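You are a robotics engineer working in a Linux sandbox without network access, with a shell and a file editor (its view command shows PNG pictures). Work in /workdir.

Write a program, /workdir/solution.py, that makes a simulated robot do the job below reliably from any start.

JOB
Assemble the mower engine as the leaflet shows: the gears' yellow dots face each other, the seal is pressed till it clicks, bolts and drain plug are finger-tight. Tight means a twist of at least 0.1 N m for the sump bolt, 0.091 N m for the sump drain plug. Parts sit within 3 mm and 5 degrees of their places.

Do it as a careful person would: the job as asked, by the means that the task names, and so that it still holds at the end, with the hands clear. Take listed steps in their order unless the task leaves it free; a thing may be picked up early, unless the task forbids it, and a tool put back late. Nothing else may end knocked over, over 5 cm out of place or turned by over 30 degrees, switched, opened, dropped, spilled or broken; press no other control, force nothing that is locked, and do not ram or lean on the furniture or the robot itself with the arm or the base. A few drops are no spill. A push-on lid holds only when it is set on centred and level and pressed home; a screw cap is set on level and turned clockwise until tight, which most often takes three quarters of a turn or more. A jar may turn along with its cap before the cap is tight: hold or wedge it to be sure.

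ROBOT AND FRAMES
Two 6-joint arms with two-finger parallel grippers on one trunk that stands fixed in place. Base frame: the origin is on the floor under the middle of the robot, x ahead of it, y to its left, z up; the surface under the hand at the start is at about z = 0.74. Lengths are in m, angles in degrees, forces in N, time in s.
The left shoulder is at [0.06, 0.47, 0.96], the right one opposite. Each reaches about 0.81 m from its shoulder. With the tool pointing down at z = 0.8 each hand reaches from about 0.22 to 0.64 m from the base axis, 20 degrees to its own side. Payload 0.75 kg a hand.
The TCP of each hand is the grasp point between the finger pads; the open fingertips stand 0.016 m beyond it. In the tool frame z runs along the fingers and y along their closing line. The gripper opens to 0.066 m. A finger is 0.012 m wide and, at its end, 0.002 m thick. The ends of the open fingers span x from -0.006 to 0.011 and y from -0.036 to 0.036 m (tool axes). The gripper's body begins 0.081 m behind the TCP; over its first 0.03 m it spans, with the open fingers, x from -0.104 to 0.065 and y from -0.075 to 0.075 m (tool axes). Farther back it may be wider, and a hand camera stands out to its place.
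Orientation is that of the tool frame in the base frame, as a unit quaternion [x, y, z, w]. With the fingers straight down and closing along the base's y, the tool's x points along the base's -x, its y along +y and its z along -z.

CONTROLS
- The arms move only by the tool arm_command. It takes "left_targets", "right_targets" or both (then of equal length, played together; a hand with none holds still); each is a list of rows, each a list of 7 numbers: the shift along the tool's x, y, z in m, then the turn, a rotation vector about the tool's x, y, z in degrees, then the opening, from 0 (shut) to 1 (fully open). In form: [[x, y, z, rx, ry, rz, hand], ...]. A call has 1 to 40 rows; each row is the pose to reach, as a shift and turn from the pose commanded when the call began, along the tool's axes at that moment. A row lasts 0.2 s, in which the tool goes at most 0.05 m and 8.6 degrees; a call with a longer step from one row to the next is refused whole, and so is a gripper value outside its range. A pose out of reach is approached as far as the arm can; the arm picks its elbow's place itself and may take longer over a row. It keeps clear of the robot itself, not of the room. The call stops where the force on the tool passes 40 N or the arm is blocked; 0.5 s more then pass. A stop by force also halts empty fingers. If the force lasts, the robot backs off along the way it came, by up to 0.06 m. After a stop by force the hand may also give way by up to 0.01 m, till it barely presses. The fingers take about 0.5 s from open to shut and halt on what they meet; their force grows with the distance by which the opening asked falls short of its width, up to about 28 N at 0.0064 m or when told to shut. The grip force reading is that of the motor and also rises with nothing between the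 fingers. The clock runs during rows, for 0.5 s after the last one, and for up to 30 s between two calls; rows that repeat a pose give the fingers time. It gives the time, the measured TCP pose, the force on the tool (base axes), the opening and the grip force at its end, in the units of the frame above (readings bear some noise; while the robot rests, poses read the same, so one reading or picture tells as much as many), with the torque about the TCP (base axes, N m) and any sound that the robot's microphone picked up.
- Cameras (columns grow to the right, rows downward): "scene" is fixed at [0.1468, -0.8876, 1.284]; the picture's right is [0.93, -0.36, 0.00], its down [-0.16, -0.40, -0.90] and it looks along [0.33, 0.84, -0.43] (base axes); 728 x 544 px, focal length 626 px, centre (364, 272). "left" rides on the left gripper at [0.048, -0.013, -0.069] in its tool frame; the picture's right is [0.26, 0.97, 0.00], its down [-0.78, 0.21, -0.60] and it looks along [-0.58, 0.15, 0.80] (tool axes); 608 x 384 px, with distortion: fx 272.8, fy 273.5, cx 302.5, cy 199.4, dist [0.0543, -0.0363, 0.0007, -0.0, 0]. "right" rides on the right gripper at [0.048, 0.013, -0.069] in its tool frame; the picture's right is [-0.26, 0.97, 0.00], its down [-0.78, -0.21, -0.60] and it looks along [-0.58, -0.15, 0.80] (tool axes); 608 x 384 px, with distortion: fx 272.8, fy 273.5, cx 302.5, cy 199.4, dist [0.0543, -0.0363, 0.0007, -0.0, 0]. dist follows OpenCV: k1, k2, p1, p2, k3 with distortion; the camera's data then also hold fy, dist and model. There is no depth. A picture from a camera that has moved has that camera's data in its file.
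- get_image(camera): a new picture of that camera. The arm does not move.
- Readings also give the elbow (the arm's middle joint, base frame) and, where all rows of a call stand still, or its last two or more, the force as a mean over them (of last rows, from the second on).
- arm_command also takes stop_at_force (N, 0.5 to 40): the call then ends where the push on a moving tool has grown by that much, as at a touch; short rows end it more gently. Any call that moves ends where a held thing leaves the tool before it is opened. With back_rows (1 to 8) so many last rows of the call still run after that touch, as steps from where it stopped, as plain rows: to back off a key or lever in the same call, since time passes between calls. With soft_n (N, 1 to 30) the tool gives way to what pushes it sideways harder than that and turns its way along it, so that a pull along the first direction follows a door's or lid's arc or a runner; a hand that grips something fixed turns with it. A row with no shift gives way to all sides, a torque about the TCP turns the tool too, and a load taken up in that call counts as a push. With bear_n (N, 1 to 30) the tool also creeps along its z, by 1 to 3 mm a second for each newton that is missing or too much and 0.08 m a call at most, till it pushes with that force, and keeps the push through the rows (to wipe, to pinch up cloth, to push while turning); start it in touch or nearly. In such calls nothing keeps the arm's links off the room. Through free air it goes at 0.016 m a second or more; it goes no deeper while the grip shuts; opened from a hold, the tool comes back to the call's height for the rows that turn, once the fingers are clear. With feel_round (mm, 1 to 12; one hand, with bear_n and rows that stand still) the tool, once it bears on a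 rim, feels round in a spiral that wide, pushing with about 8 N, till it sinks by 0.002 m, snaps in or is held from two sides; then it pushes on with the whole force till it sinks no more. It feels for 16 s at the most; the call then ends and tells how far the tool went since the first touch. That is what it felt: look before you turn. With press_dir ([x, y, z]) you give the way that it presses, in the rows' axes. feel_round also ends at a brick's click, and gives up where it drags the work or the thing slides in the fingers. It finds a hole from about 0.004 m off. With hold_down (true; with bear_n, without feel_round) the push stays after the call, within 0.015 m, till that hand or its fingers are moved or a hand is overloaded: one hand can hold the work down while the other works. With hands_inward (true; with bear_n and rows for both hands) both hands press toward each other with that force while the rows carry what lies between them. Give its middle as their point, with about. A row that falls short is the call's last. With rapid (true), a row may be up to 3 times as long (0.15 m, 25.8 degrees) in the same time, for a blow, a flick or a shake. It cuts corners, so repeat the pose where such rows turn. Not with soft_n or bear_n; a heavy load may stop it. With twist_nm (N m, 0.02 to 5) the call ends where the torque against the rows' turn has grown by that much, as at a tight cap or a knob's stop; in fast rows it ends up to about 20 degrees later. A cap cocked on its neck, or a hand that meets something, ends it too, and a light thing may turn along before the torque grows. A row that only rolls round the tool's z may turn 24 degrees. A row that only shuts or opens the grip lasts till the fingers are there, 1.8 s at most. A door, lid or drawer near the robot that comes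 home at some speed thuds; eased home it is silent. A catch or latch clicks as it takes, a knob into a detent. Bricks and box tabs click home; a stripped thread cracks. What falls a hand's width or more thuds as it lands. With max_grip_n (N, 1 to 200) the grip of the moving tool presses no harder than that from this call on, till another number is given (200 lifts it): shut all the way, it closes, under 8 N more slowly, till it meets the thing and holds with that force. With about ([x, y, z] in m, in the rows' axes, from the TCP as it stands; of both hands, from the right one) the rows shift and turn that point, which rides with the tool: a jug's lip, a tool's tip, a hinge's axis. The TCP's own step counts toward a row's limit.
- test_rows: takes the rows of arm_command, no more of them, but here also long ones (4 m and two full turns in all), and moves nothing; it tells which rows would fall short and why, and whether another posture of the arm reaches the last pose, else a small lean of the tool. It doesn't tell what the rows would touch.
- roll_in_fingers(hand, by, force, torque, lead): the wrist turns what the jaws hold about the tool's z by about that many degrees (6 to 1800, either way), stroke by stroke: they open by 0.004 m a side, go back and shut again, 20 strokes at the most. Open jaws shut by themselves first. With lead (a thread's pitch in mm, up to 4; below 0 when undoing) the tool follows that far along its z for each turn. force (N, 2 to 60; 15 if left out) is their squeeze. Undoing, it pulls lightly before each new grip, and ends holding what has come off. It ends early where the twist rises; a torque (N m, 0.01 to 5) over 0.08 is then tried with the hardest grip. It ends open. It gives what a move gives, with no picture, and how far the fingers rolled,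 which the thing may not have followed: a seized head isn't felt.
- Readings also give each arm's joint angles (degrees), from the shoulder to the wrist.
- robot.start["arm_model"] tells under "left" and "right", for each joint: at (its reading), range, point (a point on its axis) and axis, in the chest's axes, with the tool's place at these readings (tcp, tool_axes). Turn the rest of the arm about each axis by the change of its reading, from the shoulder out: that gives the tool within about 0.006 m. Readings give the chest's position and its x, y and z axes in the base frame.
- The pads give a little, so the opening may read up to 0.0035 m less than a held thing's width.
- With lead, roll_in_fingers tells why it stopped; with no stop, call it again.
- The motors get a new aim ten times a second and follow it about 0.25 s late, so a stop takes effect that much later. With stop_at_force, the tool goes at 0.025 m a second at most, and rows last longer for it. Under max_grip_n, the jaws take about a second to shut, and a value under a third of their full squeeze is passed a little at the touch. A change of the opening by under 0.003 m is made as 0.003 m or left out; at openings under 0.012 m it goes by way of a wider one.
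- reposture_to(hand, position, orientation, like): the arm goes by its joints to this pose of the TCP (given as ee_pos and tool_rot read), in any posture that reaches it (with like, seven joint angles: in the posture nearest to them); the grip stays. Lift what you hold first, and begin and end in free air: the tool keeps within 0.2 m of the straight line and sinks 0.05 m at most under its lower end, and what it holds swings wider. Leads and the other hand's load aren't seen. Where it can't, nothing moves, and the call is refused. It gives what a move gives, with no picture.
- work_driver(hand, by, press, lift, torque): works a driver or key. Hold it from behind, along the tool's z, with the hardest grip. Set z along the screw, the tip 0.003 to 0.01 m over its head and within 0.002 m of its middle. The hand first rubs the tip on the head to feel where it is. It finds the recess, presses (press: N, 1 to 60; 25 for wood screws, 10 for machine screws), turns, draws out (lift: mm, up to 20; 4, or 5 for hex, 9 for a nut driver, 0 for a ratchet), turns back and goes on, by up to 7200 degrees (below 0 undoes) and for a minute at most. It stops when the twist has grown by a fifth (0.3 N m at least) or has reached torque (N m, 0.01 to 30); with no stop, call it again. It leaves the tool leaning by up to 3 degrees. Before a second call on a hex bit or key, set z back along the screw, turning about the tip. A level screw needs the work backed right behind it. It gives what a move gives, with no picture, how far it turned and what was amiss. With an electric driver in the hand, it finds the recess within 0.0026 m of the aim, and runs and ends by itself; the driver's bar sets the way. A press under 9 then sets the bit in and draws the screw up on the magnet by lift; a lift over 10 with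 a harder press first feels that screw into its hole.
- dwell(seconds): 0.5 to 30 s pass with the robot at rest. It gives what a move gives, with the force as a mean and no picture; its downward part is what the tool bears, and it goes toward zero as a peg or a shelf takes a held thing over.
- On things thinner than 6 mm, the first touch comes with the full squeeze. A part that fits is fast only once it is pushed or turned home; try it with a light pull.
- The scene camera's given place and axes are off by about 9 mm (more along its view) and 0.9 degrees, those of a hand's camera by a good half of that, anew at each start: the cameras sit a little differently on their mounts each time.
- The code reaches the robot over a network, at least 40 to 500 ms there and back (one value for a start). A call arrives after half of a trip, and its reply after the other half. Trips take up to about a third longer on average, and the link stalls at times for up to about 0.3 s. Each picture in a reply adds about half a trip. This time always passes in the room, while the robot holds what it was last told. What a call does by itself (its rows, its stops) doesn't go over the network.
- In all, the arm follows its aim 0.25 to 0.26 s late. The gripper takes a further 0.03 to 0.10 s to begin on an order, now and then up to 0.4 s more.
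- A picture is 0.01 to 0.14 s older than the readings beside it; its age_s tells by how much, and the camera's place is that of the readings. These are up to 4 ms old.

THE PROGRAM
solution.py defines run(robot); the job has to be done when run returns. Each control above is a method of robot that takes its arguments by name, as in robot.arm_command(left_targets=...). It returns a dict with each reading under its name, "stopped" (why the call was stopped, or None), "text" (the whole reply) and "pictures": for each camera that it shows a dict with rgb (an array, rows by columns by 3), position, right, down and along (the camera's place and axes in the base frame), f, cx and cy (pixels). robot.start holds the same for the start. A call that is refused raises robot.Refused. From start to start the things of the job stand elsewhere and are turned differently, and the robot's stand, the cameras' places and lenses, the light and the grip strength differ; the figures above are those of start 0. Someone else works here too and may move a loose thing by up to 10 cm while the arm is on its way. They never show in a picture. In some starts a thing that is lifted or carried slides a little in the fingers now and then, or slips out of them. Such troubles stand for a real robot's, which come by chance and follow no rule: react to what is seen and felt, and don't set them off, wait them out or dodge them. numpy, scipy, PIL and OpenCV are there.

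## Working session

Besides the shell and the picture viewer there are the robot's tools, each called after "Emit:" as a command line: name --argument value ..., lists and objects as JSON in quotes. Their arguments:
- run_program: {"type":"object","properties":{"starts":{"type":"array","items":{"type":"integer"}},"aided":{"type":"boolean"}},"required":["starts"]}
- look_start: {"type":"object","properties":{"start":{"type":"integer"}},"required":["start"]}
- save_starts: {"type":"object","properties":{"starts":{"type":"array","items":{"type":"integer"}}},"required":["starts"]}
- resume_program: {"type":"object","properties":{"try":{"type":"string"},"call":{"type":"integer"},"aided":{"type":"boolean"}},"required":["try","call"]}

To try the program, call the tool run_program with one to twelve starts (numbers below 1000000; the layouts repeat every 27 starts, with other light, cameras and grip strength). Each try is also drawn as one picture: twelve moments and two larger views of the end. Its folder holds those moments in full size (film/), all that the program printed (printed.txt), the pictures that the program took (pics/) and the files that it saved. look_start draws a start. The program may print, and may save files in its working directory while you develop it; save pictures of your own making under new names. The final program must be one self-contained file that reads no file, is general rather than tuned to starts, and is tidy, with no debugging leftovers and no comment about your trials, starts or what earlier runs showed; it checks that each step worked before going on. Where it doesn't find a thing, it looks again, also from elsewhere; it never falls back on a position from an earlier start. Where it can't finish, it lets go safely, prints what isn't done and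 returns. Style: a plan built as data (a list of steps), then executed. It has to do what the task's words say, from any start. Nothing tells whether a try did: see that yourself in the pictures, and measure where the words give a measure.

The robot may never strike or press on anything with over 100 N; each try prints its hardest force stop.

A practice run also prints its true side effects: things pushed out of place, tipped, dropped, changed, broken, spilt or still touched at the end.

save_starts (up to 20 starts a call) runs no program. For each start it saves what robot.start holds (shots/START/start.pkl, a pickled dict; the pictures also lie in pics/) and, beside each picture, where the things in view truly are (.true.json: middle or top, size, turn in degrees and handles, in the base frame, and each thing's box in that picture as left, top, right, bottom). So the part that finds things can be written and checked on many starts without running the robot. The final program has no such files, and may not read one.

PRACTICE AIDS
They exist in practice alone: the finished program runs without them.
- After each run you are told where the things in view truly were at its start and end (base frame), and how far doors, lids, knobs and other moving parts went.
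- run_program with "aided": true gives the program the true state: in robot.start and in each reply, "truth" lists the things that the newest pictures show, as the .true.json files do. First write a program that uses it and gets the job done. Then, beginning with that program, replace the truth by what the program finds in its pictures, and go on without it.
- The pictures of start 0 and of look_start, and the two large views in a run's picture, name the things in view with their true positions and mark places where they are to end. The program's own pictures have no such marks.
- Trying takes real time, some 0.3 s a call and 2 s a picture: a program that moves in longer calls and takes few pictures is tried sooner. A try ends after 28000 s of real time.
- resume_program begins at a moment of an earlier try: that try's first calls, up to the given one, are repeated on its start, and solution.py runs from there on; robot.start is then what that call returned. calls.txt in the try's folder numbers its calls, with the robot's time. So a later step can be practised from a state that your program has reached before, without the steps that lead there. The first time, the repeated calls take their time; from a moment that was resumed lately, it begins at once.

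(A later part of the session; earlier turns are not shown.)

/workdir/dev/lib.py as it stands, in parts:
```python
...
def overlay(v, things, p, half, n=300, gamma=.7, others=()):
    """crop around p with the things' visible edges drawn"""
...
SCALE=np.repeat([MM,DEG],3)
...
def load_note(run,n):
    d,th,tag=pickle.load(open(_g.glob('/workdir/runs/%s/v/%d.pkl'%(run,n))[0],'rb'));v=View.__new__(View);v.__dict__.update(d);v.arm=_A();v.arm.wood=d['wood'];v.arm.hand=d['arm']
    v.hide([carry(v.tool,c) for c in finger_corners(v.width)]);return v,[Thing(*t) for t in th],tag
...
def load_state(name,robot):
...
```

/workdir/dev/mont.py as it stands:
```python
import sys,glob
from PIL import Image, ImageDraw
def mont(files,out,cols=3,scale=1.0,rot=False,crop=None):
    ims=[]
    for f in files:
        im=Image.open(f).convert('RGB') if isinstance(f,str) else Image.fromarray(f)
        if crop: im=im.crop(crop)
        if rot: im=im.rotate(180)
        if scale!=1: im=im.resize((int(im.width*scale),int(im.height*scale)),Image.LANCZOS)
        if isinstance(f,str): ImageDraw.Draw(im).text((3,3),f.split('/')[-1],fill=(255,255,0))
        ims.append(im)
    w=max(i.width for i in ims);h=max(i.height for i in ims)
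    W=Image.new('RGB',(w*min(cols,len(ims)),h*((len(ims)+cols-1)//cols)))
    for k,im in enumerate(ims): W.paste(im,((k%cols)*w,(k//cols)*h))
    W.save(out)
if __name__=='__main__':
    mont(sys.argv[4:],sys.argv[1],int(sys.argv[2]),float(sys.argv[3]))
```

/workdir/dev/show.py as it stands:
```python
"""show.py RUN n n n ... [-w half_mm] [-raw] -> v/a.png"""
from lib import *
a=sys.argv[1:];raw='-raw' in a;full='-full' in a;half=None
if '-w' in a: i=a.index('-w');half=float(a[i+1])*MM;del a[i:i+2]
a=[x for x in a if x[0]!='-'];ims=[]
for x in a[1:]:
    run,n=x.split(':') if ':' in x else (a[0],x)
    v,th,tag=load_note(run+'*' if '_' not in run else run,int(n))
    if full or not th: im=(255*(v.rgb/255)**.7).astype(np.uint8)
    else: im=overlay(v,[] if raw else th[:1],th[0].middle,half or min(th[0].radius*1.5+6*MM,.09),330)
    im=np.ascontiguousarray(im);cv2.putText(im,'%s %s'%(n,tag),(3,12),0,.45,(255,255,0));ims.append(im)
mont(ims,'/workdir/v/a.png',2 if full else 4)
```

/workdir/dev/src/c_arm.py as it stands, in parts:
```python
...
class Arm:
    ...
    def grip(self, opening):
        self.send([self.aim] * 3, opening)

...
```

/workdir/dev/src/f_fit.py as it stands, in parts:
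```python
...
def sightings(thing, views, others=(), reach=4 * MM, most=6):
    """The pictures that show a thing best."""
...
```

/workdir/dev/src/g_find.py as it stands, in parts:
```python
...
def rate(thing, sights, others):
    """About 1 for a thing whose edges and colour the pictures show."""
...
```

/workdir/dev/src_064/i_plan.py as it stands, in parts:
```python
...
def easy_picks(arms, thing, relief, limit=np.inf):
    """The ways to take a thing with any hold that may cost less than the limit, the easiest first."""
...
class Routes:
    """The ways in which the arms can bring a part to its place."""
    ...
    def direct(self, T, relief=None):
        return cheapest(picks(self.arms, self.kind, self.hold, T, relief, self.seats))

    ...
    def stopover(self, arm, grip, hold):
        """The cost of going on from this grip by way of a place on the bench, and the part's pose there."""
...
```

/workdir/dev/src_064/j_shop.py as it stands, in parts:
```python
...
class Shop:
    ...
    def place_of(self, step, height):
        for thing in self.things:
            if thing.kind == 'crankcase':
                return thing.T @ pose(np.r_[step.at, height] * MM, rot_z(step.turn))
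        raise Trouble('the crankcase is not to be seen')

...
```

```bash
cd /workdir/dev/src; cat i_plan.py; sed -n 1,170p h_room.py
```

```text
# ---------------------------------------------------------------------------- the plan

# Where a part goes in the engine's frame: its place, and the heights of its foot where it has to find a way in,
# where it is let go and where it ends (all in mm); how hard it may be pushed (N); its turn; what is done to it then.
Step = namedtuple('Step', 'kind at mouths release seat force turn finish', defaults=(0, 0.0, None))
CRANK_END, CRANK_STEP, DOWEL_END = 146, 120, 82.7
PLAN = [
    Step('timing gear', (0, 0), [CRANK_END, CRANK_STEP], 61.6, 61.6, 14, bearing(CAM_AT)),
    Step('camshaft', CAM_AT, [39], 27, 27, 8, bearing(CAM_AT) + np.pi),
    Step('governor gear', GOVERNOR_AT, [86.5], 62.8, 62.8, 8),
    Step('sleeve', GOVERNOR_AT, [86.5], 73.5, 73.5, 5),
    Step('washer', (0, 0), [CRANK_END], 122, 75.6),
    Step('bearing', (0, 0), [CRANK_END, CRANK_STEP], 112, 77.6, 8, finish='press'),
    *(Step('dowel', at, [RIM], 64, 62.7, 26, finish='press') for at in DOWELS_AT),
    Step('gasket', (0, 0), [DOWEL_END], 81.5, RIM),
    Step('cover', (0, 0), [CRANK_END, 111.5, 88, DOWEL_END], 73.5, 73.5, 14),
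    *(Step('bolt', at, [98.2], 70, 60.3, 5, finish='screw') for at in BOLTS_AT),
    Step('plug', PLUG_AT, [103.8], 104.3, 95.2, finish='screw'),
    Step('seal', (0, 0), [CRANK_END], 122, 108, finish='press'),
    Step('pulley', (0, 0), [CRANK_END], 119.9, 119.9, 20),
]
HOVER, THREAD, FIRST_TURN = 30 * MM, 1.25 * MM, 40 * DEG
# Costs: of a stop on the bench, and of grips that are better avoided, likely to fail and not worth a try.
DETOUR, TIGHT, CORNERED, HOPELESS = 3.0, 8.0, 13.0, 36.0
ATTEMPTS = 6

Pick = namedtuple('Pick', 'cost arm hold grip')


def cheapest(options):
    return min(options, key=lambda option: option[0])


def step_of(thing):
    return next(step for step in PLAN if step.kind == thing.kind)


def picks(arms, kind, hold, T, relief, onward=(0, 0)):
    """Each arm's best way to take a kind from this pose with this hold, given what the way on will cost."""
    for arm, then in zip(arms, onward):
        costs = grip_costs(arm, kind, hold, T, HOVER, relief) + then
        best = np.unravel_index(costs.argmin(), costs.shape)
        yield Pick(costs[best], arm, hold, grips(kind, hold)[best])


def easy_picks(arms, thing, relief, limit=np.inf):
    """The ways to take a thing with any hold that may cost less than the limit, the easiest first."""
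    found = []
    for hold in HOLDS[thing.kind]:
        if hold.cost <= min([limit, *(pick.cost for pick in found)]):
            found += picks(arms, thing.kind, hold, thing.T, relief)
    return sorted(found, key=lambda pick: pick.cost)


def clearance(step, height):
    """How far above this height a hand is clear of the engine."""
    return (step.mouths[0] + 12 - height) * MM


class Routes:
    """The ways in which the arms can bring a part to its place."""

    def __init__(self, shop, step, thing):
        self.arms, self.thing, self.kind, self.hold = shop.arms, thing, step.kind, HOLDS[step.kind][0]
        self.relief, self.burden = shop.relief(thing), BURDENS.get(step.kind, 0)
        self.spots = self.relief.free_spots(shop.bench, min(norm(thing.shape.cloud - thing.shape.cloud.mean(0)).max() + 6 * MM, 80 * MM))
        self.goal, self.rise = shop.place_of(step, step.release), clearance(step, step.release)
        self.seats = [self.seat_costs(arm) for arm in self.arms]
        self.least = np.min(self.seats) + (0 if 0 in LOOKS[self.kind].leans else 5)

    def seat_costs(self, arm):
        """What each grip costs at the end of the way."""
        costs = grip_costs(arm, self.kind, self.hold, self.goal, self.rise, self.relief, 1.5 * MM) + self.keeling(grips(self.kind, self.hold))
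        return costs if self.kind in KEYED else costs.min(1, keepdims=True)

    def keeling(self, grips):
        """The cost of pushing a dowel home with slanting fingers."""
        return (np.arccos(np.clip(-grips[..., 2, 2], -1, 1)) / (15 * DEG)) ** 2 * (self.kind == 'dowel')

    def direct(self, T, relief=None):
        return cheapest(picks(self.arms, self.kind, self.hold, T, relief, self.seats))

    def best_pick(self, detour):
        """The pick that leads straight to the seat, unless a stop on the bench makes all easier."""
        best = self.direct(self.thing.T, self.relief)
        for pick in easy_picks(self.arms, self.thing, self.relief, best.cost)[:3]:
            if pick.cost + detour + self.least < best.cost:
                onward, _ = self.stopover(pick.arm, squared(pick.grip, pick.hold), pick.hold)
                best = cheapest([best, pick._replace(cost=pick.cost + detour + onward)])
        return best

    def seating(self, arm, grip, hold):
        """The cost of seating the part from this grip, and its pose for that."""
        goals = np.array([spun(self.goal, turn) for turn in np.arange(0, 1 if self.kind in KEYED else 360, 5) * DEG])
        costs = awkwardness(arm, goals @ grip, self.rise, self.relief, (hold.across + 3) * MM, self.burden)
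        if self.kind == 'plug':
            costs = np.max([np.roll(costs, turn) for turn in range(round(FIRST_TURN / (5 * DEG)) + 1)], axis=0)
        return cheapest(zip(costs + (drawbacks(self.kind, hold, grip) + self.keeling(grip) if hold == self.hold else np.inf), goals))

    def stopover(self, arm, grip, hold):
        """The cost of going on from this grip by way of a place on the bench, and the part's pose there."""
        turns, lying = [rot_z(turn) for turn in np.arange(0, 360, 15) * DEG], lean(self.thing.T) > 70 * DEG
        rests = turns * (0 in LOOKS[self.kind].leans) + [R @ self.thing.T[:3, :3] for R in turns if lying]
        rests = [set_on_bench(self.thing.at(pose(rotation=R))).T for R in rests]
        guesses = []
        for spot in self.spots:
            poses = pose([*spot, 0]) @ rests
            costs = awkwardness(arm, poses @ grip, HOVER, burden=self.burden)
            costs[self.relief.room(poses, self.thing.at(pose()).points(), 3.0, -MM) < 5 * MM] = np.inf
            some = np.argsort(costs)[:min(np.isfinite(costs).sum(), 12 if lying or self.kind in KEYED else 1)]
            guesses += [(costs[i] + self.direct(poses[i]).cost, poses[i]) for i in some]
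        best = np.inf, None
        for guess, T in sorted(guesses, key=lambda guess: guess[0]):
            if guess < best[0] - 0.7:
                down = awkwardness(arm, shifted(T, UP * 2.5 * MM)[None] @ grip, HOVER, self.relief, (hold.across + 6) * MM, self.burden)[0]
                best = cheapest([best, (down + self.direct(T, self.relief).cost, T)])
        return best


class Raking(Routes):
    """The ways in which the arms can push a thing out of a corner with the tip of a bolt."""

    def __init__(self, shop, bolt, target, last):
        self.arms, self.target, self.others = shop.arms, target, [thing for thing in shop.others(bolt) if thing is not target]
        self.cleared = Relief(self.others)
        strokes = [stroke for turn in range(0, 360, 15) for stroke in self.strokes_along(level(turn * DEG), last)]
        self.strokes = sorted(strokes, key=lambda stroke: stroke[0])[:24]
        super().__init__(shop, step_of(bolt), bolt)
        self.rise = HOVER

    def strokes_along(self, way, last):
        """The pushes this way, well into where the target is easy to take: their costs, and the tip's start, way and length."""
        body, kind, options, before = self.target.points(), self.target.kind, [(np.inf, 0)], np.inf
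        middle, tucked, toil = np.r_[body.mean(0)[:2], BENCH], overlap(self.target, self.others), 4 * max(-way @ last, 0)
        for far in np.arange(15, 200, 15) * MM:
            there = self.target.at(shifted(self.target.T, way * far))
            grazing = max(overlap(there, self.others) - tucked, 0)
            toil += 0.75 + 12 * grazing
            if grazing > 0.25 or toil > min(options)[0]:
                break
            cost = min(pick.cost for hold in HOLDS[kind][:3] for pick in picks(self.arms, kind, hold, there.T, self.cleared))
            options.append((max(cost, before) + toil, far))
            before = cost
        (cost, far), across = min(options), np.cross(UP, way)
        sides = (body - middle) @ across
        for aside, worse in ((0, 0), (0.6 * sides.min(), 4), (0.6 * sides.max(), 4)) if far else ():
            starts = middle + across * aside - way * np.arange(-25, 60)[:, None] * MM
            near = norm(starts[:, None, :2] - body[:, :2]).min(1) < 7.5 * MM
            # A ring is drawn by its hole.
            first = 25 if not aside and not near[25] else np.flatnonzero(near).max() + 1
            yield cost + worse, starts[first] + UP * 2 * MM, way, min(far, 50 * MM) + 8 * MM

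    def pushing(self, arm, grip):
        """The cost of the best push with this grip on the bolt, the bolt's pose at its start, and its way."""
        probe = self.thing.at(inverse(grip)).points(120)
        radial = bearing(self.target.middle - arm.chain.shoulder)
        tools = np.array([pose(rotation=tool_axes(radial + turn, slant) @ rot_z(roll)) for slant, turn, roll in
                          np.array(list(itertools.product(range(2, 51, 8), range(-60, 61, 30), range(0, 360, 20)))) * DEG])
        tools = tools[(tools @ inverse(grip))[:, 2, 2] > np.cos(62 * DEG)]
        bolts = tools @ inverse(grip)
        tools[:, :3, 3] -= bolts[:, :3, 3] + bolts[:, :3, 2] * 2 * MM
        tools[:, 2, 3] -= (tools[:, 2, :3] @ probe.T).min(1) + tools[:, 2, 3]
        best = np.inf, None, None
        for worth, start, way, whole in self.strokes:
            # A shank that leans over the thing would ride up on it.
            slant = bolts[:, :3, 2] @ way
            costs = riding = np.where(slant > 0, 16, 3) * slant ** 2
            for length in np.linspace(0, whole, int(whole / (17 * MM)) + 2):
                some, relief = np.flatnonzero(costs + worth < best[0]), self.cleared if length else self.relief
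                if not len(some):
                    break
                poses, before = pose(start + way * length) @ tools[some], costs[some]
                room = relief.room(poses, probe, 3.0, 0.0)
                here = awkwardness(arm, poses, HOVER, relief, self.hold.width * MM) + np.where(room > 0.5 * MM, 8 * np.exp(-room / MM), np.inf)
                costs = np.full(len(tools), np.inf)
                costs[some] = np.maximum(before, here + riding[some])
                total = costs.min() + worth + (whole - length) / (12 * MM)
                if length > 18 * MM and total < best[0]:
                    best = total, pose(start) @ tools[costs.argmin()] @ inverse(grip), way * length
        return best

    def seat_costs(self, arm):
        table = grips(self.kind, self.hold)[:, 0]
        return np.array([[self.pushing(arm, grip)[0] if 0.45 < -grip[2, 2] < 0.8 else np.inf] for grip in table])

    def seating(self, arm, grip, hold):
        return self.pushing(arm, grip)[:2] if hold == self.hold else (np.inf, None)


# ---------------------------------------------------------------------------- room for the hand

def section(x0, x1, y0, y1, z, step, filled=False):
    """Points round a rectangle across the tool, or all over it; in millimetres."""
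    xs, ys = (np.linspace(a, b, int((b - a) / step) + 2) for a, b in ((x0, x1), (y0, y1)))
    return [(x, y, z) for x in xs for y in ys if filled or x in (x0, x1) or y in (y0, y1)]


FINGER_DEPTHS, FINGER_SIDES = (-15.5, 45, 81), ((-1.5, -23, -27), (9.5, 21, 21), (0, 5.5, 8), (2.3, 28, 28))
FINGER_SKIN = np.vstack([section(*(np.interp(-z, FINGER_DEPTHS, side) for side in FINGER_SIDES), z, 3 + (15.5 - z) / 8)
                         for z in (15.5, 12.5, 9, 5, 0, -6, -13, -21, -30, -40, -51, -63, -75)]) * MM
BODY_SKIN = np.vstack([section(*sides, filled=True) for sides in (
    (-20, 20, -78, 78, -76.5, 10), (-38, 32, -78, 78, -92, 14), (40, 58, -28, 28, -76.5, 10), (67, 67, -28, 28, -88, 10),
    (-106, -60, -28, 28, -97, 14), (-122, -122, -28, 28, -126, 14))] + [section(-48, 48, -48, 48, z, 24) for z in (-140, -170, -200, -230)]) * MM
# The robot's own body reaches to this x, up to this height.
TRUNK, TRUNK_TOP = 0.168, 0.97


def hand_points(width):
    """Points on the hand at this opening, in the tool's frame."""
    finger = FINGER_SKIN + [0, width / 2, 0]
    return np.vstack([finger, finger * [1, -1, 1], BODY_SKIN])


class Relief:
    """The heights of the things on the bench, grown sideways by several margins."""

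    CORNER, SIZE, MARGINS = np.array([0.1, -0.8]), (900, 1600), np.array([0, 1, 2, 3, 5, 8, 12])

    def __init__(self, things):
        heights = np.zeros(self.SIZE, np.float32)
        heights[:round((TRUNK - self.CORNER[0]) / MM) - 6] = TRUNK_TOP
        for thing in things:
            points = carry(thing.T, thing.shape.cloud)
            np.maximum.at(heights, self.cells(points), points[:, 2].astype(np.float32))
        heights = cv2.morphologyEx(heights, cv2.MORPH_CLOSE, np.ones((3, 3)))
        self.maps = np.dstack([cv2.dilate(heights, cv2.getStructuringElement(cv2.MORPH_ELLIPSE, (2 * m + 1,) * 2))
                               for m in self.MARGINS])

    def cells(self, points):
        return tuple(np.clip((points[..., k] - self.CORNER[k]) / MM + 0.5, 0, self.SIZE[k] - 1).astype(int) for k in (0, 1))

    def room(self, poses, points, upright, floor):
        """For each pose of these points, how near they come to a thing; room above one counts upright times."""
        placed = (points @ np.swapaxes(poses[..., :3, :3], -1, -2) + poses[..., None, :3, 3]).astype(np.float32)
        over = np.maximum(placed[..., 2:] - self.maps[self.cells(placed)], 0)
        room = np.hypot(self.MARGINS.astype(np.float32) * MM, upright * over).min((-1, -2))
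        return np.where(placed[..., 2].min(-1) > BENCH + floor, np.minimum(room, 12 * MM), 0)

    def free_spots(self, bench, radius):
        """Places in the middle of the bench that are open for this radius, the most open first."""
        free = np.zeros(self.SIZE, np.uint8)
        cv2.fillConvexPoly(free, cv2.convexHull(np.int32(self.cells(bench)[::-1]).T.copy()), 1)
        places = np.array(list(itertools.product(np.arange(0.26, 0.62 + radius, 0.01), np.arange(-0.4 - 2 * radius, 0.4 + 2 * radius, 0.01))))
        room = cv2.distanceTransform(free * (self.maps[..., 0] == 0), cv2.DIST_L2, 5)[self.cells(places)] * MM
        spots = []
        for i in np.argsort(-room)[:(room > radius).sum()]:
            if all(norm(places[i] - spot) > 35 * MM for spot in spots):
                spots.append(places[i])
        return spots


# ---------------------------------------------------------------------------- grips

# How a kind is held: the width between the fingers, how far down its axis the fingertips go and its greatest
# width across the fingers' way (mm), and the tool's pitches to that axis. A kind's first hold seats it. The others,
# at a cost, only move it on the bench: the tool may be rolled, and the thing lie askew till the fingers shut.
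Hold = namedtuple('Hold', 'width floor across pitches cost roll askew', defaults=(range(0, 41, 10), 0, 0, 0))
ANY_PITCH = range(0, 141, 10)
HOLDS = {
    'timing gear': [Hold(38, 4, 42)], 'camshaft': [Hold(14, 54, 14, range(0, 71, 10))], 'governor gear': [Hold(43, 1.5, 47)],
    'sleeve': [Hold(12, 9.5, 12, ANY_PITCH)], 'washer': [Hold(35, -0.5, 36)], 'bearing': [Hold(42, 3, 44)],
    'dowel': [Hold(10, 9.5, 10, ANY_PITCH), Hold(10, 12, 10, ANY_PITCH, 1)], 'gasket': [Hold(17.5, -1.5, 19)], 'cover': [Hold(45, 27, 46, range(0, 46, 5))],
    'plug': [Hold(16, 11.2, 18.5, ANY_PITCH)], 'seal': [Hold(35.8, 2.5, 36)], 'pulley': [Hold(52, 8, 54)],
    'bolt': [Hold(13, 40.3, 15, ANY_PITCH), Hold(49, 19.5, 50, (82, 90, 98), 3, 90),
             *(Hold(8, floor, 8 + abs(askew) / 3.5, range(30, 141, 6), (30 - floor) / 8 + (askew / 25) ** 2, 0, askew)
               for floor in (19, 13, 7, 1) for askew in (0, 18, -18, 35, -35, 50, -50))],
}
BURDENS = {'camshaft': 0.45, 'cover': 0.45}
# A firm grip buckles the gasket and squashes the seal: the fingers shut on them only to this width.
GENTLE = {'gasket': 17 * MM, 'seal': 32 * MM}
# How far apart (mm) the fingertips stand on a part to press it down.
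PRESSING = {'timing gear': 27, 'sleeve': 0, 'washer': 27, 'bearing': 27, 'dowel': 0, 'cover': 39, 'seal': 27, 'pulley': 22}
REMEDIES = {'gasket': 'coax', **dict.fromkeys(PRESSING, 'press')}


def awkwardness(arm, tools, rise, relief=None, width=OPEN, burden=0.0):
    """The cost of each of these tool poses, to be come down to from this much higher with the fingers so wide."""
    cost = np.full(len(tools), np.inf)
    slant, skew = np.arccos(np.clip(-tools[:, 2, 2], -1, 1)), np.abs(tools[:, 2, 1])
    some = np.flatnonzero((slant < 56 * DEG) & (skew < 0.7))
    low, high = arm.rough_joints(tools[some]), arm.rough_joints(pose(UP * rise) @ tools[some])
    leeway = np.minimum(arm.chain.leeway(low), arm.chain.leeway(high))
    strain = np.maximum(arm.chain.strain(low, tools[some], burden) - arm.STRENGTH + 0.1, 0)
    off_trunk = (tools[some, 0, :3] @ BODY_SKIN.T).min(1) + tools[some, 0, 3] - TRUNK
    cost[some] = np.where((leeway > 1.5 * DEG) & (np.abs(low - high).max(-1) < 60 * DEG) & (off_trunk > 0),
                          (np.maximum(15 * DEG - leeway, 0) / (7 * DEG)) ** 2 + 3 * strain + 4 * np.exp(-off_trunk / (8 * MM)), np.inf)
    if relief:
        some = np.isfinite(cost)
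        room = relief.room(tools[some], hand_points(width), 3.0, -1.6 * MM - 5 * MM * skew[some])
        cost[some] += np.where(room > 0.5 * MM, 12 * np.exp(-room / (1.5 * MM)) + (12 * MM - room) / (30 * MM), np.inf)
    for mishap in arm.mishaps:
        cost += 5 * np.exp(-norm(tools[:, :3, 3] - mishap[:3, 3]) / (100 * MM) - ((tools - mishap)[:, :3, :3] ** 2).sum((1, 2)))
    # The wrist is softest against a slant across the arm.
    sideways = np.cross(unit((tools[:, :3, 3] - arm.chain.shoulder) * [1, 1, 0]), tools[:, :3, 2])[:, 2]
    return cost + (slant / (25 * DEG)) ** 2 + (skew / 0.2) ** 2 + (sideways / 0.4) ** 2


def grip_sites(kind):
    """Where and facing which way the fingers may take a kind. The cover swings unless its boss is held by two of its twelve flats."""
    if kind != 'gasket':
        step = 30 if kind == 'cover' else 6 if kind in THREADED else 10
        return np.array([pose(rotation=rot_z(heading * DEG)) for heading in range(0, 360, step)])
    band, eyes = Shape(1).line(belt(WALL, 0), 0, 1, 0).edges, np.array(DOWELS_AT + BOLTS_AT)
    band = band[norm(band[:, None, :2] - eyes).argmin(0)]
    return np.array([pose((np.r_[eye, 0] + 0.7 * outward) * MM, rot_z(bearing(along * way)))
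                     for eye, along, outward in zip(eyes, band[:, 3:6], band[:, 6:]) for way in (1, -1)])


def fouls(kind, hold, grip):
    """Whether the shutting fingers would meet a wider piece of the thing than the one that they are to hold."""
    x, y, z = (carry(inverse(squared(grip, hold)), SHAPES[kind].cloud) / MM).T
    back, front, inner = (np.interp(-z, FINGER_DEPTHS, side) for side in FINGER_SIDES[:3])
    between = (x > back - 2.5) & (x < front + 2.5) & (z < 17)
    return sum((side * y - inner).max(initial=0, where=between) for side in (1, -1)) > hold.width + 2


@functools.cache
def grips(kind, hold):
    """The tool's poses in the frame of a thing that it holds so, by pitch and site."""
    sites, table = grip_sites(kind), []
    for pitch in np.union1d(hold.pitches, np.negative(hold.pitches)) * DEG:
        axes = tool_axes(0, pitch)
        pad = np.array([4, 0, 15 - (3 - 5 * abs(np.cos(pitch)) if hold.cost else 4 * abs(np.sin(pitch)))])
        if hold.floor < 0:
            # Only the lower corner of a slanting fingertip gets at the edge of a thin thing.
            pad = pad - [3.5 * np.sign(np.round(axes[2, 0], 3)), 0, 0]
        lowest = ((np.array([(-1, 0, 15), (9, 0, 15), (-4, 0, 7), (10.5, 0, 7)]) - pad) @ axes[2]).min()
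        table.append(sites @ pose(UP * (hold.floor - lowest) * MM, axes @ rot_z((hold.roll + hold.askew) * DEG)) @ pose(-pad * MM))
    return np.array([row for row in table if not (hold.cost and fouls(kind, hold, row[0]))])


def squared(grip, hold):
    """What becomes of a grip once the fingers have shut."""
    return turned(grip, rot(grip[:3, 2] * -hold.askew * DEG), carry(grip, [4 * MM, 0, 0]))


def drawbacks(kind, hold, grips):
    """The cost of grips that slant on a thin thing, take the gasket elsewhere than at a dowel's eye,
    take a hexagon by its corners, or hide a bolt's shank behind its head."""
    if hold.floor < 0:
        elsewhere = norm(grips[..., :2, 3] - feet(kind)[0, :2]) > 20 * MM
        return 12 * (1 + grips[..., 2, 2]) + 15.0 * elsewhere
    if kind not in THREADED or hold.cost:
        return 0.0
    off_flats = wrap(np.arctan2(grips[..., 1, 0], grips[..., 0, 0]), 60 * DEG) / (30 * DEG)
    end_on = np.abs(grips[..., 2, :3] @ unit(np.array([44, 0, -82]))) > np.cos(27 * DEG)
    return 2.0 * off_flats ** 2 if kind == 'plug' else 0.5 * off_flats ** 2 + 5.0 * end_on


def grip_costs(arm, kind, hold, T, rise, relief=None, spare=3 * MM):
    table = grips(kind, hold)
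    costs = awkwardness(arm, T @ table.reshape(-1, 4, 4), rise, relief, hold.across * MM + 2 * spare, BURDENS.get(kind, 0))
    return costs.reshape(table.shape[:2]) + hold.cost + drawbacks(kind, hold, table)
```

```bash
cd /workdir/dev; export OMP_NUM_THREADS=1; python show.py 064_start134 64 65 66 67 68 69 70 71 72 73 74 79 -w 28
```

```text
(no output)
```

View /workdir/v/a.png

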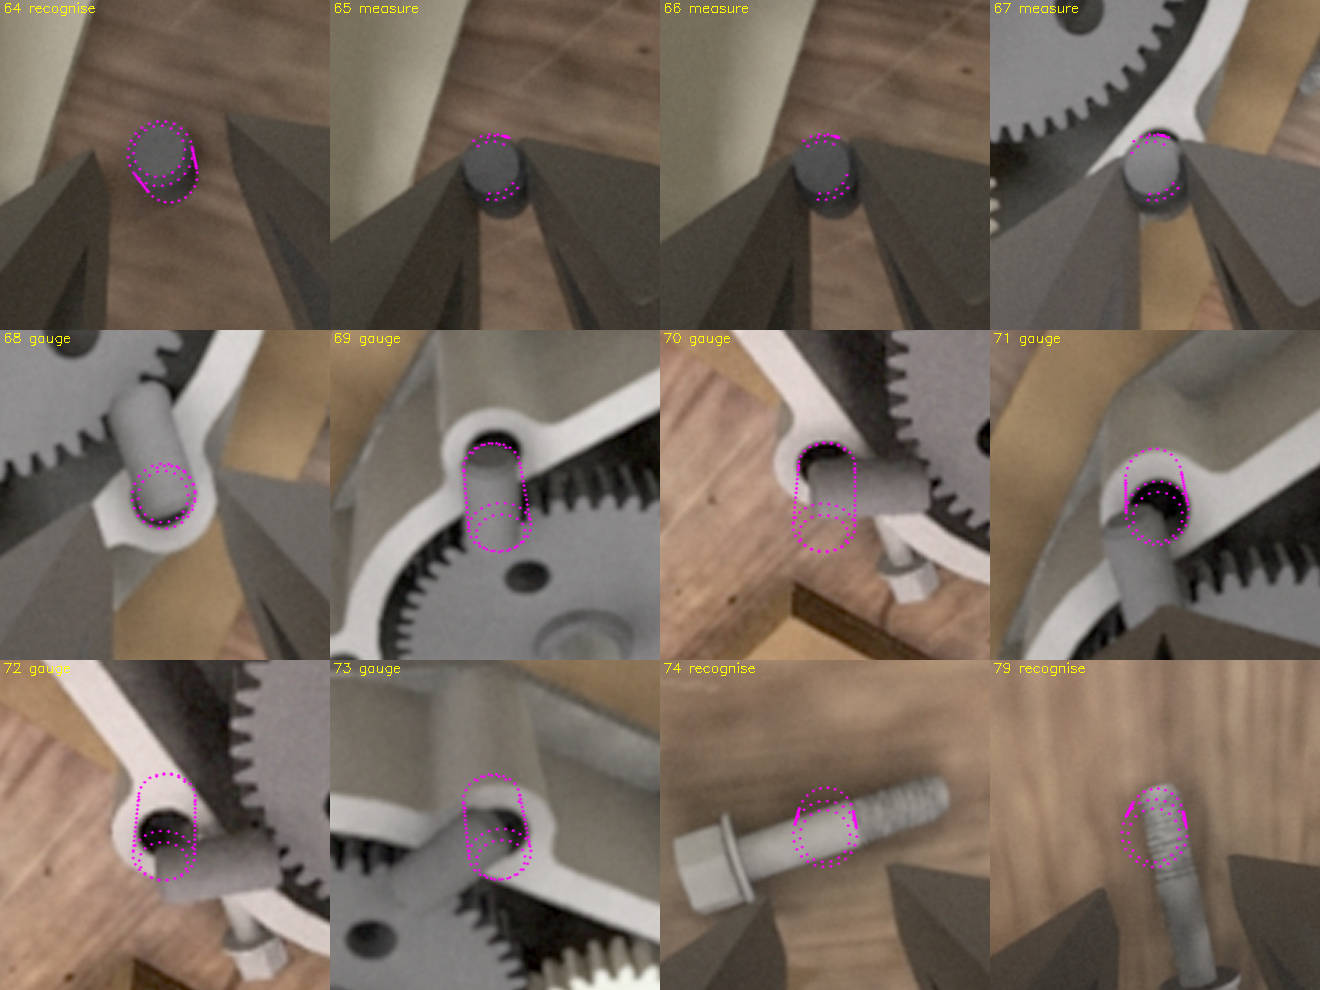

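```bash
cd /workdir/runs; for f in 053_*/log.txt 055_*/log.txt 060_*/log.txt 064_*/log.txt; do awk -v f=$(dirname $f) '/=====/{step=$5" "$6} /left the tool/{print f, step, "| call",$1,"row",$7,"| prev:",substr(prev,12,50); n=3; next} n>0&&/TROUBLE|found|gauge|FAIL/{print "      ",substr($0,12,100); n--} !/bear |haul|move/{prev=$0}' $f; done | cut -c1-130 | head -120
```

```text
053_start30 washer real | call 294 row 1 | prev: measure washer [-0.0 0.2 0.2 -0.0 0.7 -0.0] 0.97 3
       TROUBLE the right arm is held up
       found
       TROUBLE the washer is not to be seen
053_start32 governor gear | call 196 row 13 | prev: measure governor gear [-0.1 0.0 1.9 0.2 -3.3 -0.1]
       TROUBLE the right arm was stopped on its way
       found (seal [667.3 -373.0 744.4] 0.00 0.78) (plug [645.5 -407.0 749.7] 0.00 0.65)
       TROUBLE the governor gear is not to be seen
053_start34 bearing real | call 270 row 6 | prev: shut 43.20 32.40 [-0.6 0.0 -1.1 0.0 -0.2 -0.1]
       TROUBLE the bearing is not in the fingers
       found (bolt [615.5 -25.1 746.7] 83.06 0.80)
       gauge bearing [0.6 -0.2 35.1 0.0 0.0 -0.3] 35.10 1.00 #50
053_start35 camshaft real | call 215 row 6 | prev: shut 13.40 32.60 [0.1 -0.0 -0.2 -0.0 0.2 -0.1]
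       TROUBLE the camshaft is not in the fingers
       found
       TROUBLE the camshaft is not where it was
055_start19 plug real | call 1920 row 6 | prev: shut 14.80 32.90 [0.0 0.0 -0.1 -4.1 -0.1 -11.3]
       TROUBLE the plug is not in the fingers
       found (plug [545.8 -54.2 746.7] 56.30 0.78)
       TROUBLE no hand can bring the plug to its place
060_start32 cover real | call 433 row 8 | prev: shut 44.40 32.80 [-0.7 0.0 -0.6 -0.0 -1.0 0.1]
       TROUBLE the left arm cannot lift its load
       found (cover [682.8 280.0 760.0] 0.00 1.00) (seal [667.1 -372.7 744.3] 0.00 0.80) (plug [646.6 -409.
       gauge cover [-0.1 -0.2 -0.1 -0.0 0.0 0.0] -0.12 0.96 #82
060_start52 bolt real | call 663 row 6 | prev: shut 11.80 33.60 [-0.4 -0.0 0.6 -9.2 -0.6 -7.8]
       TROUBLE the bolt is not in the fingers
       found (bolt [384.6 -405.1 746.7] 83.72 0.95)
       gauge bolt [0.6 -0.1 7.5 0.0 -0.0 52.2] 7.55 1.23 #90
064_start122 governor gear | call 188 row 7 | prev: measure bolt [-0.0 0.2 -0.0 0.1 -0.2 -0.0] 1.11 13
       TROUBLE the right arm was stopped on its way
       found (bolt [357.9 -109.9 746.0] 83.57 0.96)
       TROUBLE the governor gear has rolled away
064_start122 washer real | call 759 row 10 | prev: measure washer [3.3 -0.1 0.9 -0.1 -0.7 0.1] 1.01 3
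       TROUBLE the left arm was stopped on its way
       found (washer [457.6 43.4 740.8] 0.00 0.98) (governor gear [284.4 -73.8 756.0] 2.18 0.58)
       TROUBLE the washer is not in the fingers
064_start122 dowel real | call 1153 row 4 | prev: measure dowel [-0.1 -0.0 0.1 -0.0 -0.2 -0.0] 1.28 
       TROUBLE the dowel is not where it was
       found (dowel [319.0 24.1 743.5] 90.11 0.82)
       gauge dowel [-0.7 -0.2 -0.3 0.0 -0.0 65.0] -0.27 1.15 #109
064_start128 camshaft real | call 483 row 6 | prev: shut 13.20 33.10 [0.8 -0.0 -0.4 0.0 0.1 -0.1]
       TROUBLE the camshaft is not in the fingers
       found (timing gear [279.1 79.5 749.2] 0.21 0.80)
       gauge camshaft [-0.2 -0.3 -0.8 0.0 -0.0 0.0] -0.79 1.41 #33
064_start128 washer real | call 776 row 3 | prev: recognise washer [-0.1 0.3 0.1 0.0 0.0 0.0] 0.99 #
       TROUBLE the washer is not in the fingers
       found
064_start128 washer real | call 866 row 3 | prev: recognise washer [-0.3 -0.3 0.3 0.0 0.0 0.0] 1.01 
       TROUBLE the washer is not in the fingers
       found (washer [330.2 -29.3 741.2] 0.00 1.00)
       gauge washer [1.0 -0.2 39.9 -14.9 -10.3 14.8] 39.88 0.97 #67
064_start128 dowel real | call 2057 row 6 | prev: shut 11.80 32.70 [0.9 -0.0 -0.3 -3.9 -0.7 4.6]
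       TROUBLE the bolt is not in the fingers
       found (dowel [284.9 490.3 749.7] 0.00 0.73)
       TROUBLE no hand can bring the dowel to its place
064_start129 cover real | call 715 row 7 | prev: measure cover [-1.3 -0.4 -0.2 0.5 -0.2 0.6] 0.93 4
       TROUBLE the left arm was stopped on its way
       found (cover [626.0 275.5 760.3] 0.00 1.03)
       gauge cover [0.4 -0.1 0.4 -0.0 -0.0 -0.0] 0.43 0.93 #96
```

```bash
cd /workdir/dev; export OMP_NUM_THREADS=1; python - <<'X'
from lib import *
import lib
lib.note=lambda *a,**k:None
S=load_state('/workdir/runs/064_start134/s7.pkl',None)
t=[t for t in S.loose if t.kind=='dowel'][0];print(t.middle,S.place_of(PLAN[7],0)[:3,3])
R=Routes(S,PLAN[7],t);print('least',R.least,'spots',len(R.spots),np.array(R.spots))
for p in easy_picks(S.arms,t,R.relief): print(p.arm.hand,p.cost,p.hold.floor,np.arccos(-(t.T@p.grip)[2,2])/DEG, R.stopover(p.arm,p.grip,p.hold)[0] if np.isfinite(p.cost) else '')
p=R.direct(t.T,R.relief);print(p.cost,p.grip[2,:3])
X
cd ../runs; grep -h "pick dowel" 05[35]_*/log.txt 06[04]_*/log.txt | awk '{printf "%s/%d ", $6,$8}'; echo; grep -h -B12 "seated" 06[04]_*/log.txt | grep -c "measure dowel"
```

```text
[ 0.74 -0.24  0.75] [ 0.44 -0.02  0.74]
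least 1.9267475771476628 spots 111 [[ 0.51  0.43]
 [ 0.35  0.43]
 [ 0.63 -0.38]
 [ 0.6   0.21]
 [ 0.47  0.43]
 [ 0.63 -0.29]
 [ 0.63 -0.34]
 [ 0.53  0.4 ]
 [ 0.33  0.4 ]
 [ 0.57  0.23]
 [ 0.39  0.43]
 [ 0.61 -0.01]
 [ 0.63 -0.25]
 [ 0.37 -0.1 ]
 [ 0.43  0.43]
 [ 0.49  0.4 ]
 [ 0.32 -0.39]
 [ 0.62 -0.15]
 [ 0.62 -0.19]
 [ 0.55  0.43]
 [ 0.39 -0.39]
 [ 0.32 -0.25]
 [ 0.62  0.18]
 [ 0.51 -0.4 ]
 [ 0.44 -0.4 ]
 [ 0.6  -0.4 ]
 [ 0.55 -0.4 ]
 [ 0.41 -0.09]
 [ 0.32  0.36]
 [ 0.37  0.4 ]
 [ 0.32  0.2 ]
 [ 0.32 -0.2 ]
 [ 0.45 -0.09]
 [ 0.34 -0.08]
 [ 0.31 -0.04]
 [ 0.31  0.43]
 [ 0.31  0.05]
 [ 0.31  0.13]
 [ 0.31 -0.  ]
 [ 0.31  0.09]
 [ 0.31  0.28]
 [ 0.54  0.36]
 [ 0.54  0.21]
 [ 0.31 -0.35]
 [ 0.54  0.29]
 [ 0.45 -0.19]
 [ 0.63  0.23]
 [ 0.36 -0.41]
 [ 0.63  0.02]
 [ 0.6   0.25]
 [ 0.58  0.18]
 [ 0.31 -0.29]
 [ 0.38 -0.15]
 [ 0.47 -0.38]
 [ 0.31  0.24]
 [ 0.45 -0.23]
 [ 0.6  -0.36]
 [ 0.63 -0.11]
 [ 0.38 -0.28]
 [ 0.6  -0.31]
 [ 0.6  -0.23]
 [ 0.58  0.01]
 [ 0.3  -0.17]
 [ 0.3   0.33]
 [ 0.3   0.17]
 [ 0.6  -0.27]
 [ 0.58 -0.04]
 [ 0.45  0.4 ]
 [ 0.39 -0.32]
 [ 0.3  -0.08]
 [ 0.47 -0.42]
 [ 0.63 -0.42]
 [ 0.3  -0.42]
 [ 0.41 -0.42]
 [ 0.35 -0.17]
 [ 0.46 -0.13]
 [ 0.54  0.25]
 [ 0.57  0.27]
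 [ 0.57  0.4 ]
 [ 0.63  0.14]
 [ 0.41  0.4 ]
 [ 0.56 -0.07]
 [ 0.63 -0.04]
 [ 0.47 -0.26]
 [ 0.47 -0.3 ]
 [ 0.29 -0.23]
 [ 0.29  0.38]
 [ 0.59 -0.17]
 [ 0.29 -0.32]
 [ 0.59 -0.11]
 [ 0.36 -0.37]
 [ 0.5   0.36]
 [ 0.37  0.19]
 [ 0.42 -0.37]
 [ 0.48  0.19]
 [ 0.43 -0.06]
 [ 0.42  0.34]
 [ 0.37 -0.06]
 [ 0.53 -0.37]
 [ 0.36 -0.25]
 [ 0.34 -0.12]
 [ 0.41 -0.17]
 [ 0.33 -0.32]
 [ 0.45  0.23]
 [ 0.53 -0.43]
 [ 0.47 -0.34]
 [ 0.58 -0.43]
 [ 0.63  0.1 ]
 [ 0.63  0.06]
 [ 0.48 -0.07]
 [ 0.38  0.27]]
right 5.60731166741062 9.5 40.00000000000001 4.654799798575166
right 6.168988688841772 12 40.00000000000001 4.654799786971812
left inf 9.5 140.0 
left inf 12 140.0 
17.24099253169804 [ 0.64  0.   -0.77]
0.04/0 3.02/30 inf/141 inf/139 inf/138 inf/138 1.34/20 1.34/20 4.77/30 3.04/0 0.03/0 0.36/10 4.83/0 1.17/0 4.88/10 4.69/20 9.25/30 1.17/0 4.17/0 1.17/0 4.17/0 1.17/0 5.60/20 1.17/0 7.14/30 1.17/0 inf/140 inf/137 inf/133 inf/132 inf/132 inf/132 1.17/0 1.17/0 2.12/10 4.17/0 1.17/0 1.17/0 1.17/0 1.51/0 1.33/0 1.18/0 6.62/20 1.17/0 4.17/0 1.17/0 1.17/0 1.17/0 4.18/0 1.17/0 1.52/2 4.19/0 1.17/0 8.28/30 1.17/0 5.62/20 1.17/0 5.92/20 1.17/0 1.17/0 1.17/0 2.12/10 1.17/0 1.17/0 1.52/0 1.33/0 1.35/0 4.18/0 1.17/0 1.17/0 1.78/0 1.18/0 1.17/0 6.53/20 4.17/0 1.17/0 3.18/10 4.17/0 1.17/0 4.17/0 19.25/0 16.12/50 4.17/0 1.17/0 4.36/0 1.17/0 1.17/0 12.96/30 31.35/23 11.35/20 1.17/0 1.34/4 inf/140 1.17/0 2.12/10 4.17/0 1.17/0 13.26/40 2.67/2 2.85/12 inf/136 
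48
```

```bash
cd /workdir/dev; export OMP_NUM_THREADS=1; python - <<'X'
from lib import *
ims=[]
for n in (64,65,66):
    v,th,tag=load_note('064_start134',n)
    for t in th[::-1]:
        s=sightings(t,[v],[]);print(n,s[0].count if s else 0,rate(t,s,[]),t.parts,gap(v.tool,t.T)/SCALE)
        ims.append(overlay(v,[t],th[0].middle,.018,400))
mont(ims[1:4]+ims[:1],'/workdir/v/a.png',4)
X
grep -n "def outline" -B2 -A32 src/e_shapes.py; grep -n "def hide" -A16 src/b_camera.py;  grep -n "def sees" -A10 src/b_camera.py
```

```text
64 80 0.9440663484433646 (np.float64(0.613643126488187), np.float64(0.9941041995494797)) [ 10.66   6.19 -22.   155.39  41.3   56.32]
65 23 0.3564100828203937 (np.float64(0.2316665538332559), np.float64(0.9857201007662979)) [  9.23   4.94 -22.76 155.06  42.41  55.16]
65 35 1.1309785193430482 (np.float64(0.7351360375729813), np.float64(0.9922916641785451)) [ 16.13   9.34 -25.74 150.82  37.55  78.45]
66 23 0.303270378838315 (np.float64(0.19712574624490473), np.float64(0.98387052014989)) [  9.29   4.96 -22.73 154.89  42.44  55.61]
66 36 1.047034820205281 (np.float64(0.6805726331334326), np.float64(0.9873685861667275)) [ 16.16   9.55 -25.9  150.7   37.95  78.94]
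141-        return np.c_[self.edges[:, :2], self.edges[:, 2] * averted] * MM, self.edges[:, 3:6]
142-
143:    def outline(self, eye):
144-        """The edges and contours that the eye sees: points and directions, in metres."""
145-        centre, radius, z, out, up = self.walls[:, :2], *self.walls[:, 2:].T
146-        to_eye = eye[:2] / MM - centre
147-        cosine = (out * radius - up * (eye[2] / MM - z)) / (out * norm(to_eye) + 1e-9)
148-        edges = [self.edges]
149-        for side in (-1, 1):
150-            a = bearing(to_eye.T) + side * np.arccos(np.clip(cosine, -1, 1))
151-            u = np.c_[np.cos(a), np.sin(a)]
152-            contour = np.c_[centre + u * radius[:, None], z, -u * up[:, None], out, u * out[:, None], up]
153-            edges.append(contour[np.abs(cosine) < 0.9])
154-        edges = np.vstack(edges)
155-        edges = edges[~self.blocks((edges[:, :3] + 0.6 * edges[:, 6:]) * MM, eye)]
156-        return edges[:, :3] * MM, edges[:, 3:6]
157-
158-
159-def tube(inner, outer, z0, z1):
160-    return [(inner, z0), (outer, z0), (outer, z1), (inner, z1)]
161-
162-
163-def hexagon(across_flats):
164-    return circle(across_flats / np.sqrt(3), count=6)
165-
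166-
167-# The engine's frame stands on the bench under the crank, with x toward the cylinder.
168-CAM_AT, GOVERNOR_AT, PLUG_AT = (24.25, -53.3), (-37.1, -47.3), (-46.25, -19.45)
169-DOWELS_AT = [(6.8, 59.1), (-4.2, -99.8)]
170-BOLTS_AT = [(-46.1, 37.45), (60.8, -92.35), (52.85, 27.5), (-56.8, -79.15)]
171-WALL = [(0, 0, 55), (*CAM_AT, 49), (*GOVERNOR_AT, 32.5)]
172-RIM = 71.7
173-
174-
175-def flange(z0, z1, hollow, shown='top'):
29:    def hide(self, bodies, margin=3):
30-        """Marks the pixels that these convex bodies, given by their corners, cover."""
31-        self.hidden = np.zeros(self.rgb.shape[:2], np.uint8)
32-        for corners in bodies:
33-            between = corners[:, None, None] + (corners[None] - corners[:, None])[:, :, None] * np.linspace(0, 1, 7)[:, None]
34-            ahead = between[(between - self.eye) @ self.T[:3, 2] > 0.01]
35-            cv2.fillConvexPoly(self.hidden, cv2.convexHull(np.round(self.project(ahead)).astype(np.int32)), 1)
36-        self.hidden = cv2.dilate(self.hidden, np.ones((2 * margin + 1,) * 2, np.uint8))
37-
38-    def sees(self, uv, margin=2):
39-        """Which pixels lie in the picture and clear of the fingers."""
40-        rows, cols = self.rgb.shape[:2]
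41-        u, v = uv[..., 0], uv[..., 1]
42-        inside = (u > margin) & (v > margin) & (u < cols - 1 - margin) & (v < rows - 1 - margin)
43-        if self.hidden is not None:
44-            inside &= self.hidden[np.clip(v + 0.5, 0, rows - 1).astype(int), np.clip(u + 0.5, 0, cols - 1).astype(int)] == 0
45-        return inside
38:    def sees(self, uv, margin=2):
39-        """Which pixels lie in the picture and clear of the fingers."""
40-        rows, cols = self.rgb.shape[:2]
41-        u, v = uv[..., 0], uv[..., 1]
42-        inside = (u > margin) & (v > margin) & (u < cols - 1 - margin) & (v < rows - 1 - margin)
43-        if self.hidden is not None:
44-            inside &= self.hidden[np.clip(v + 0.5, 0, rows - 1).astype(int), np.clip(u + 0.5, 0, cols - 1).astype(int)] == 0
45-        return inside
46-
47-    def tint(self, rgb):
48-        """Brightness and chroma against those of the bench."""
```

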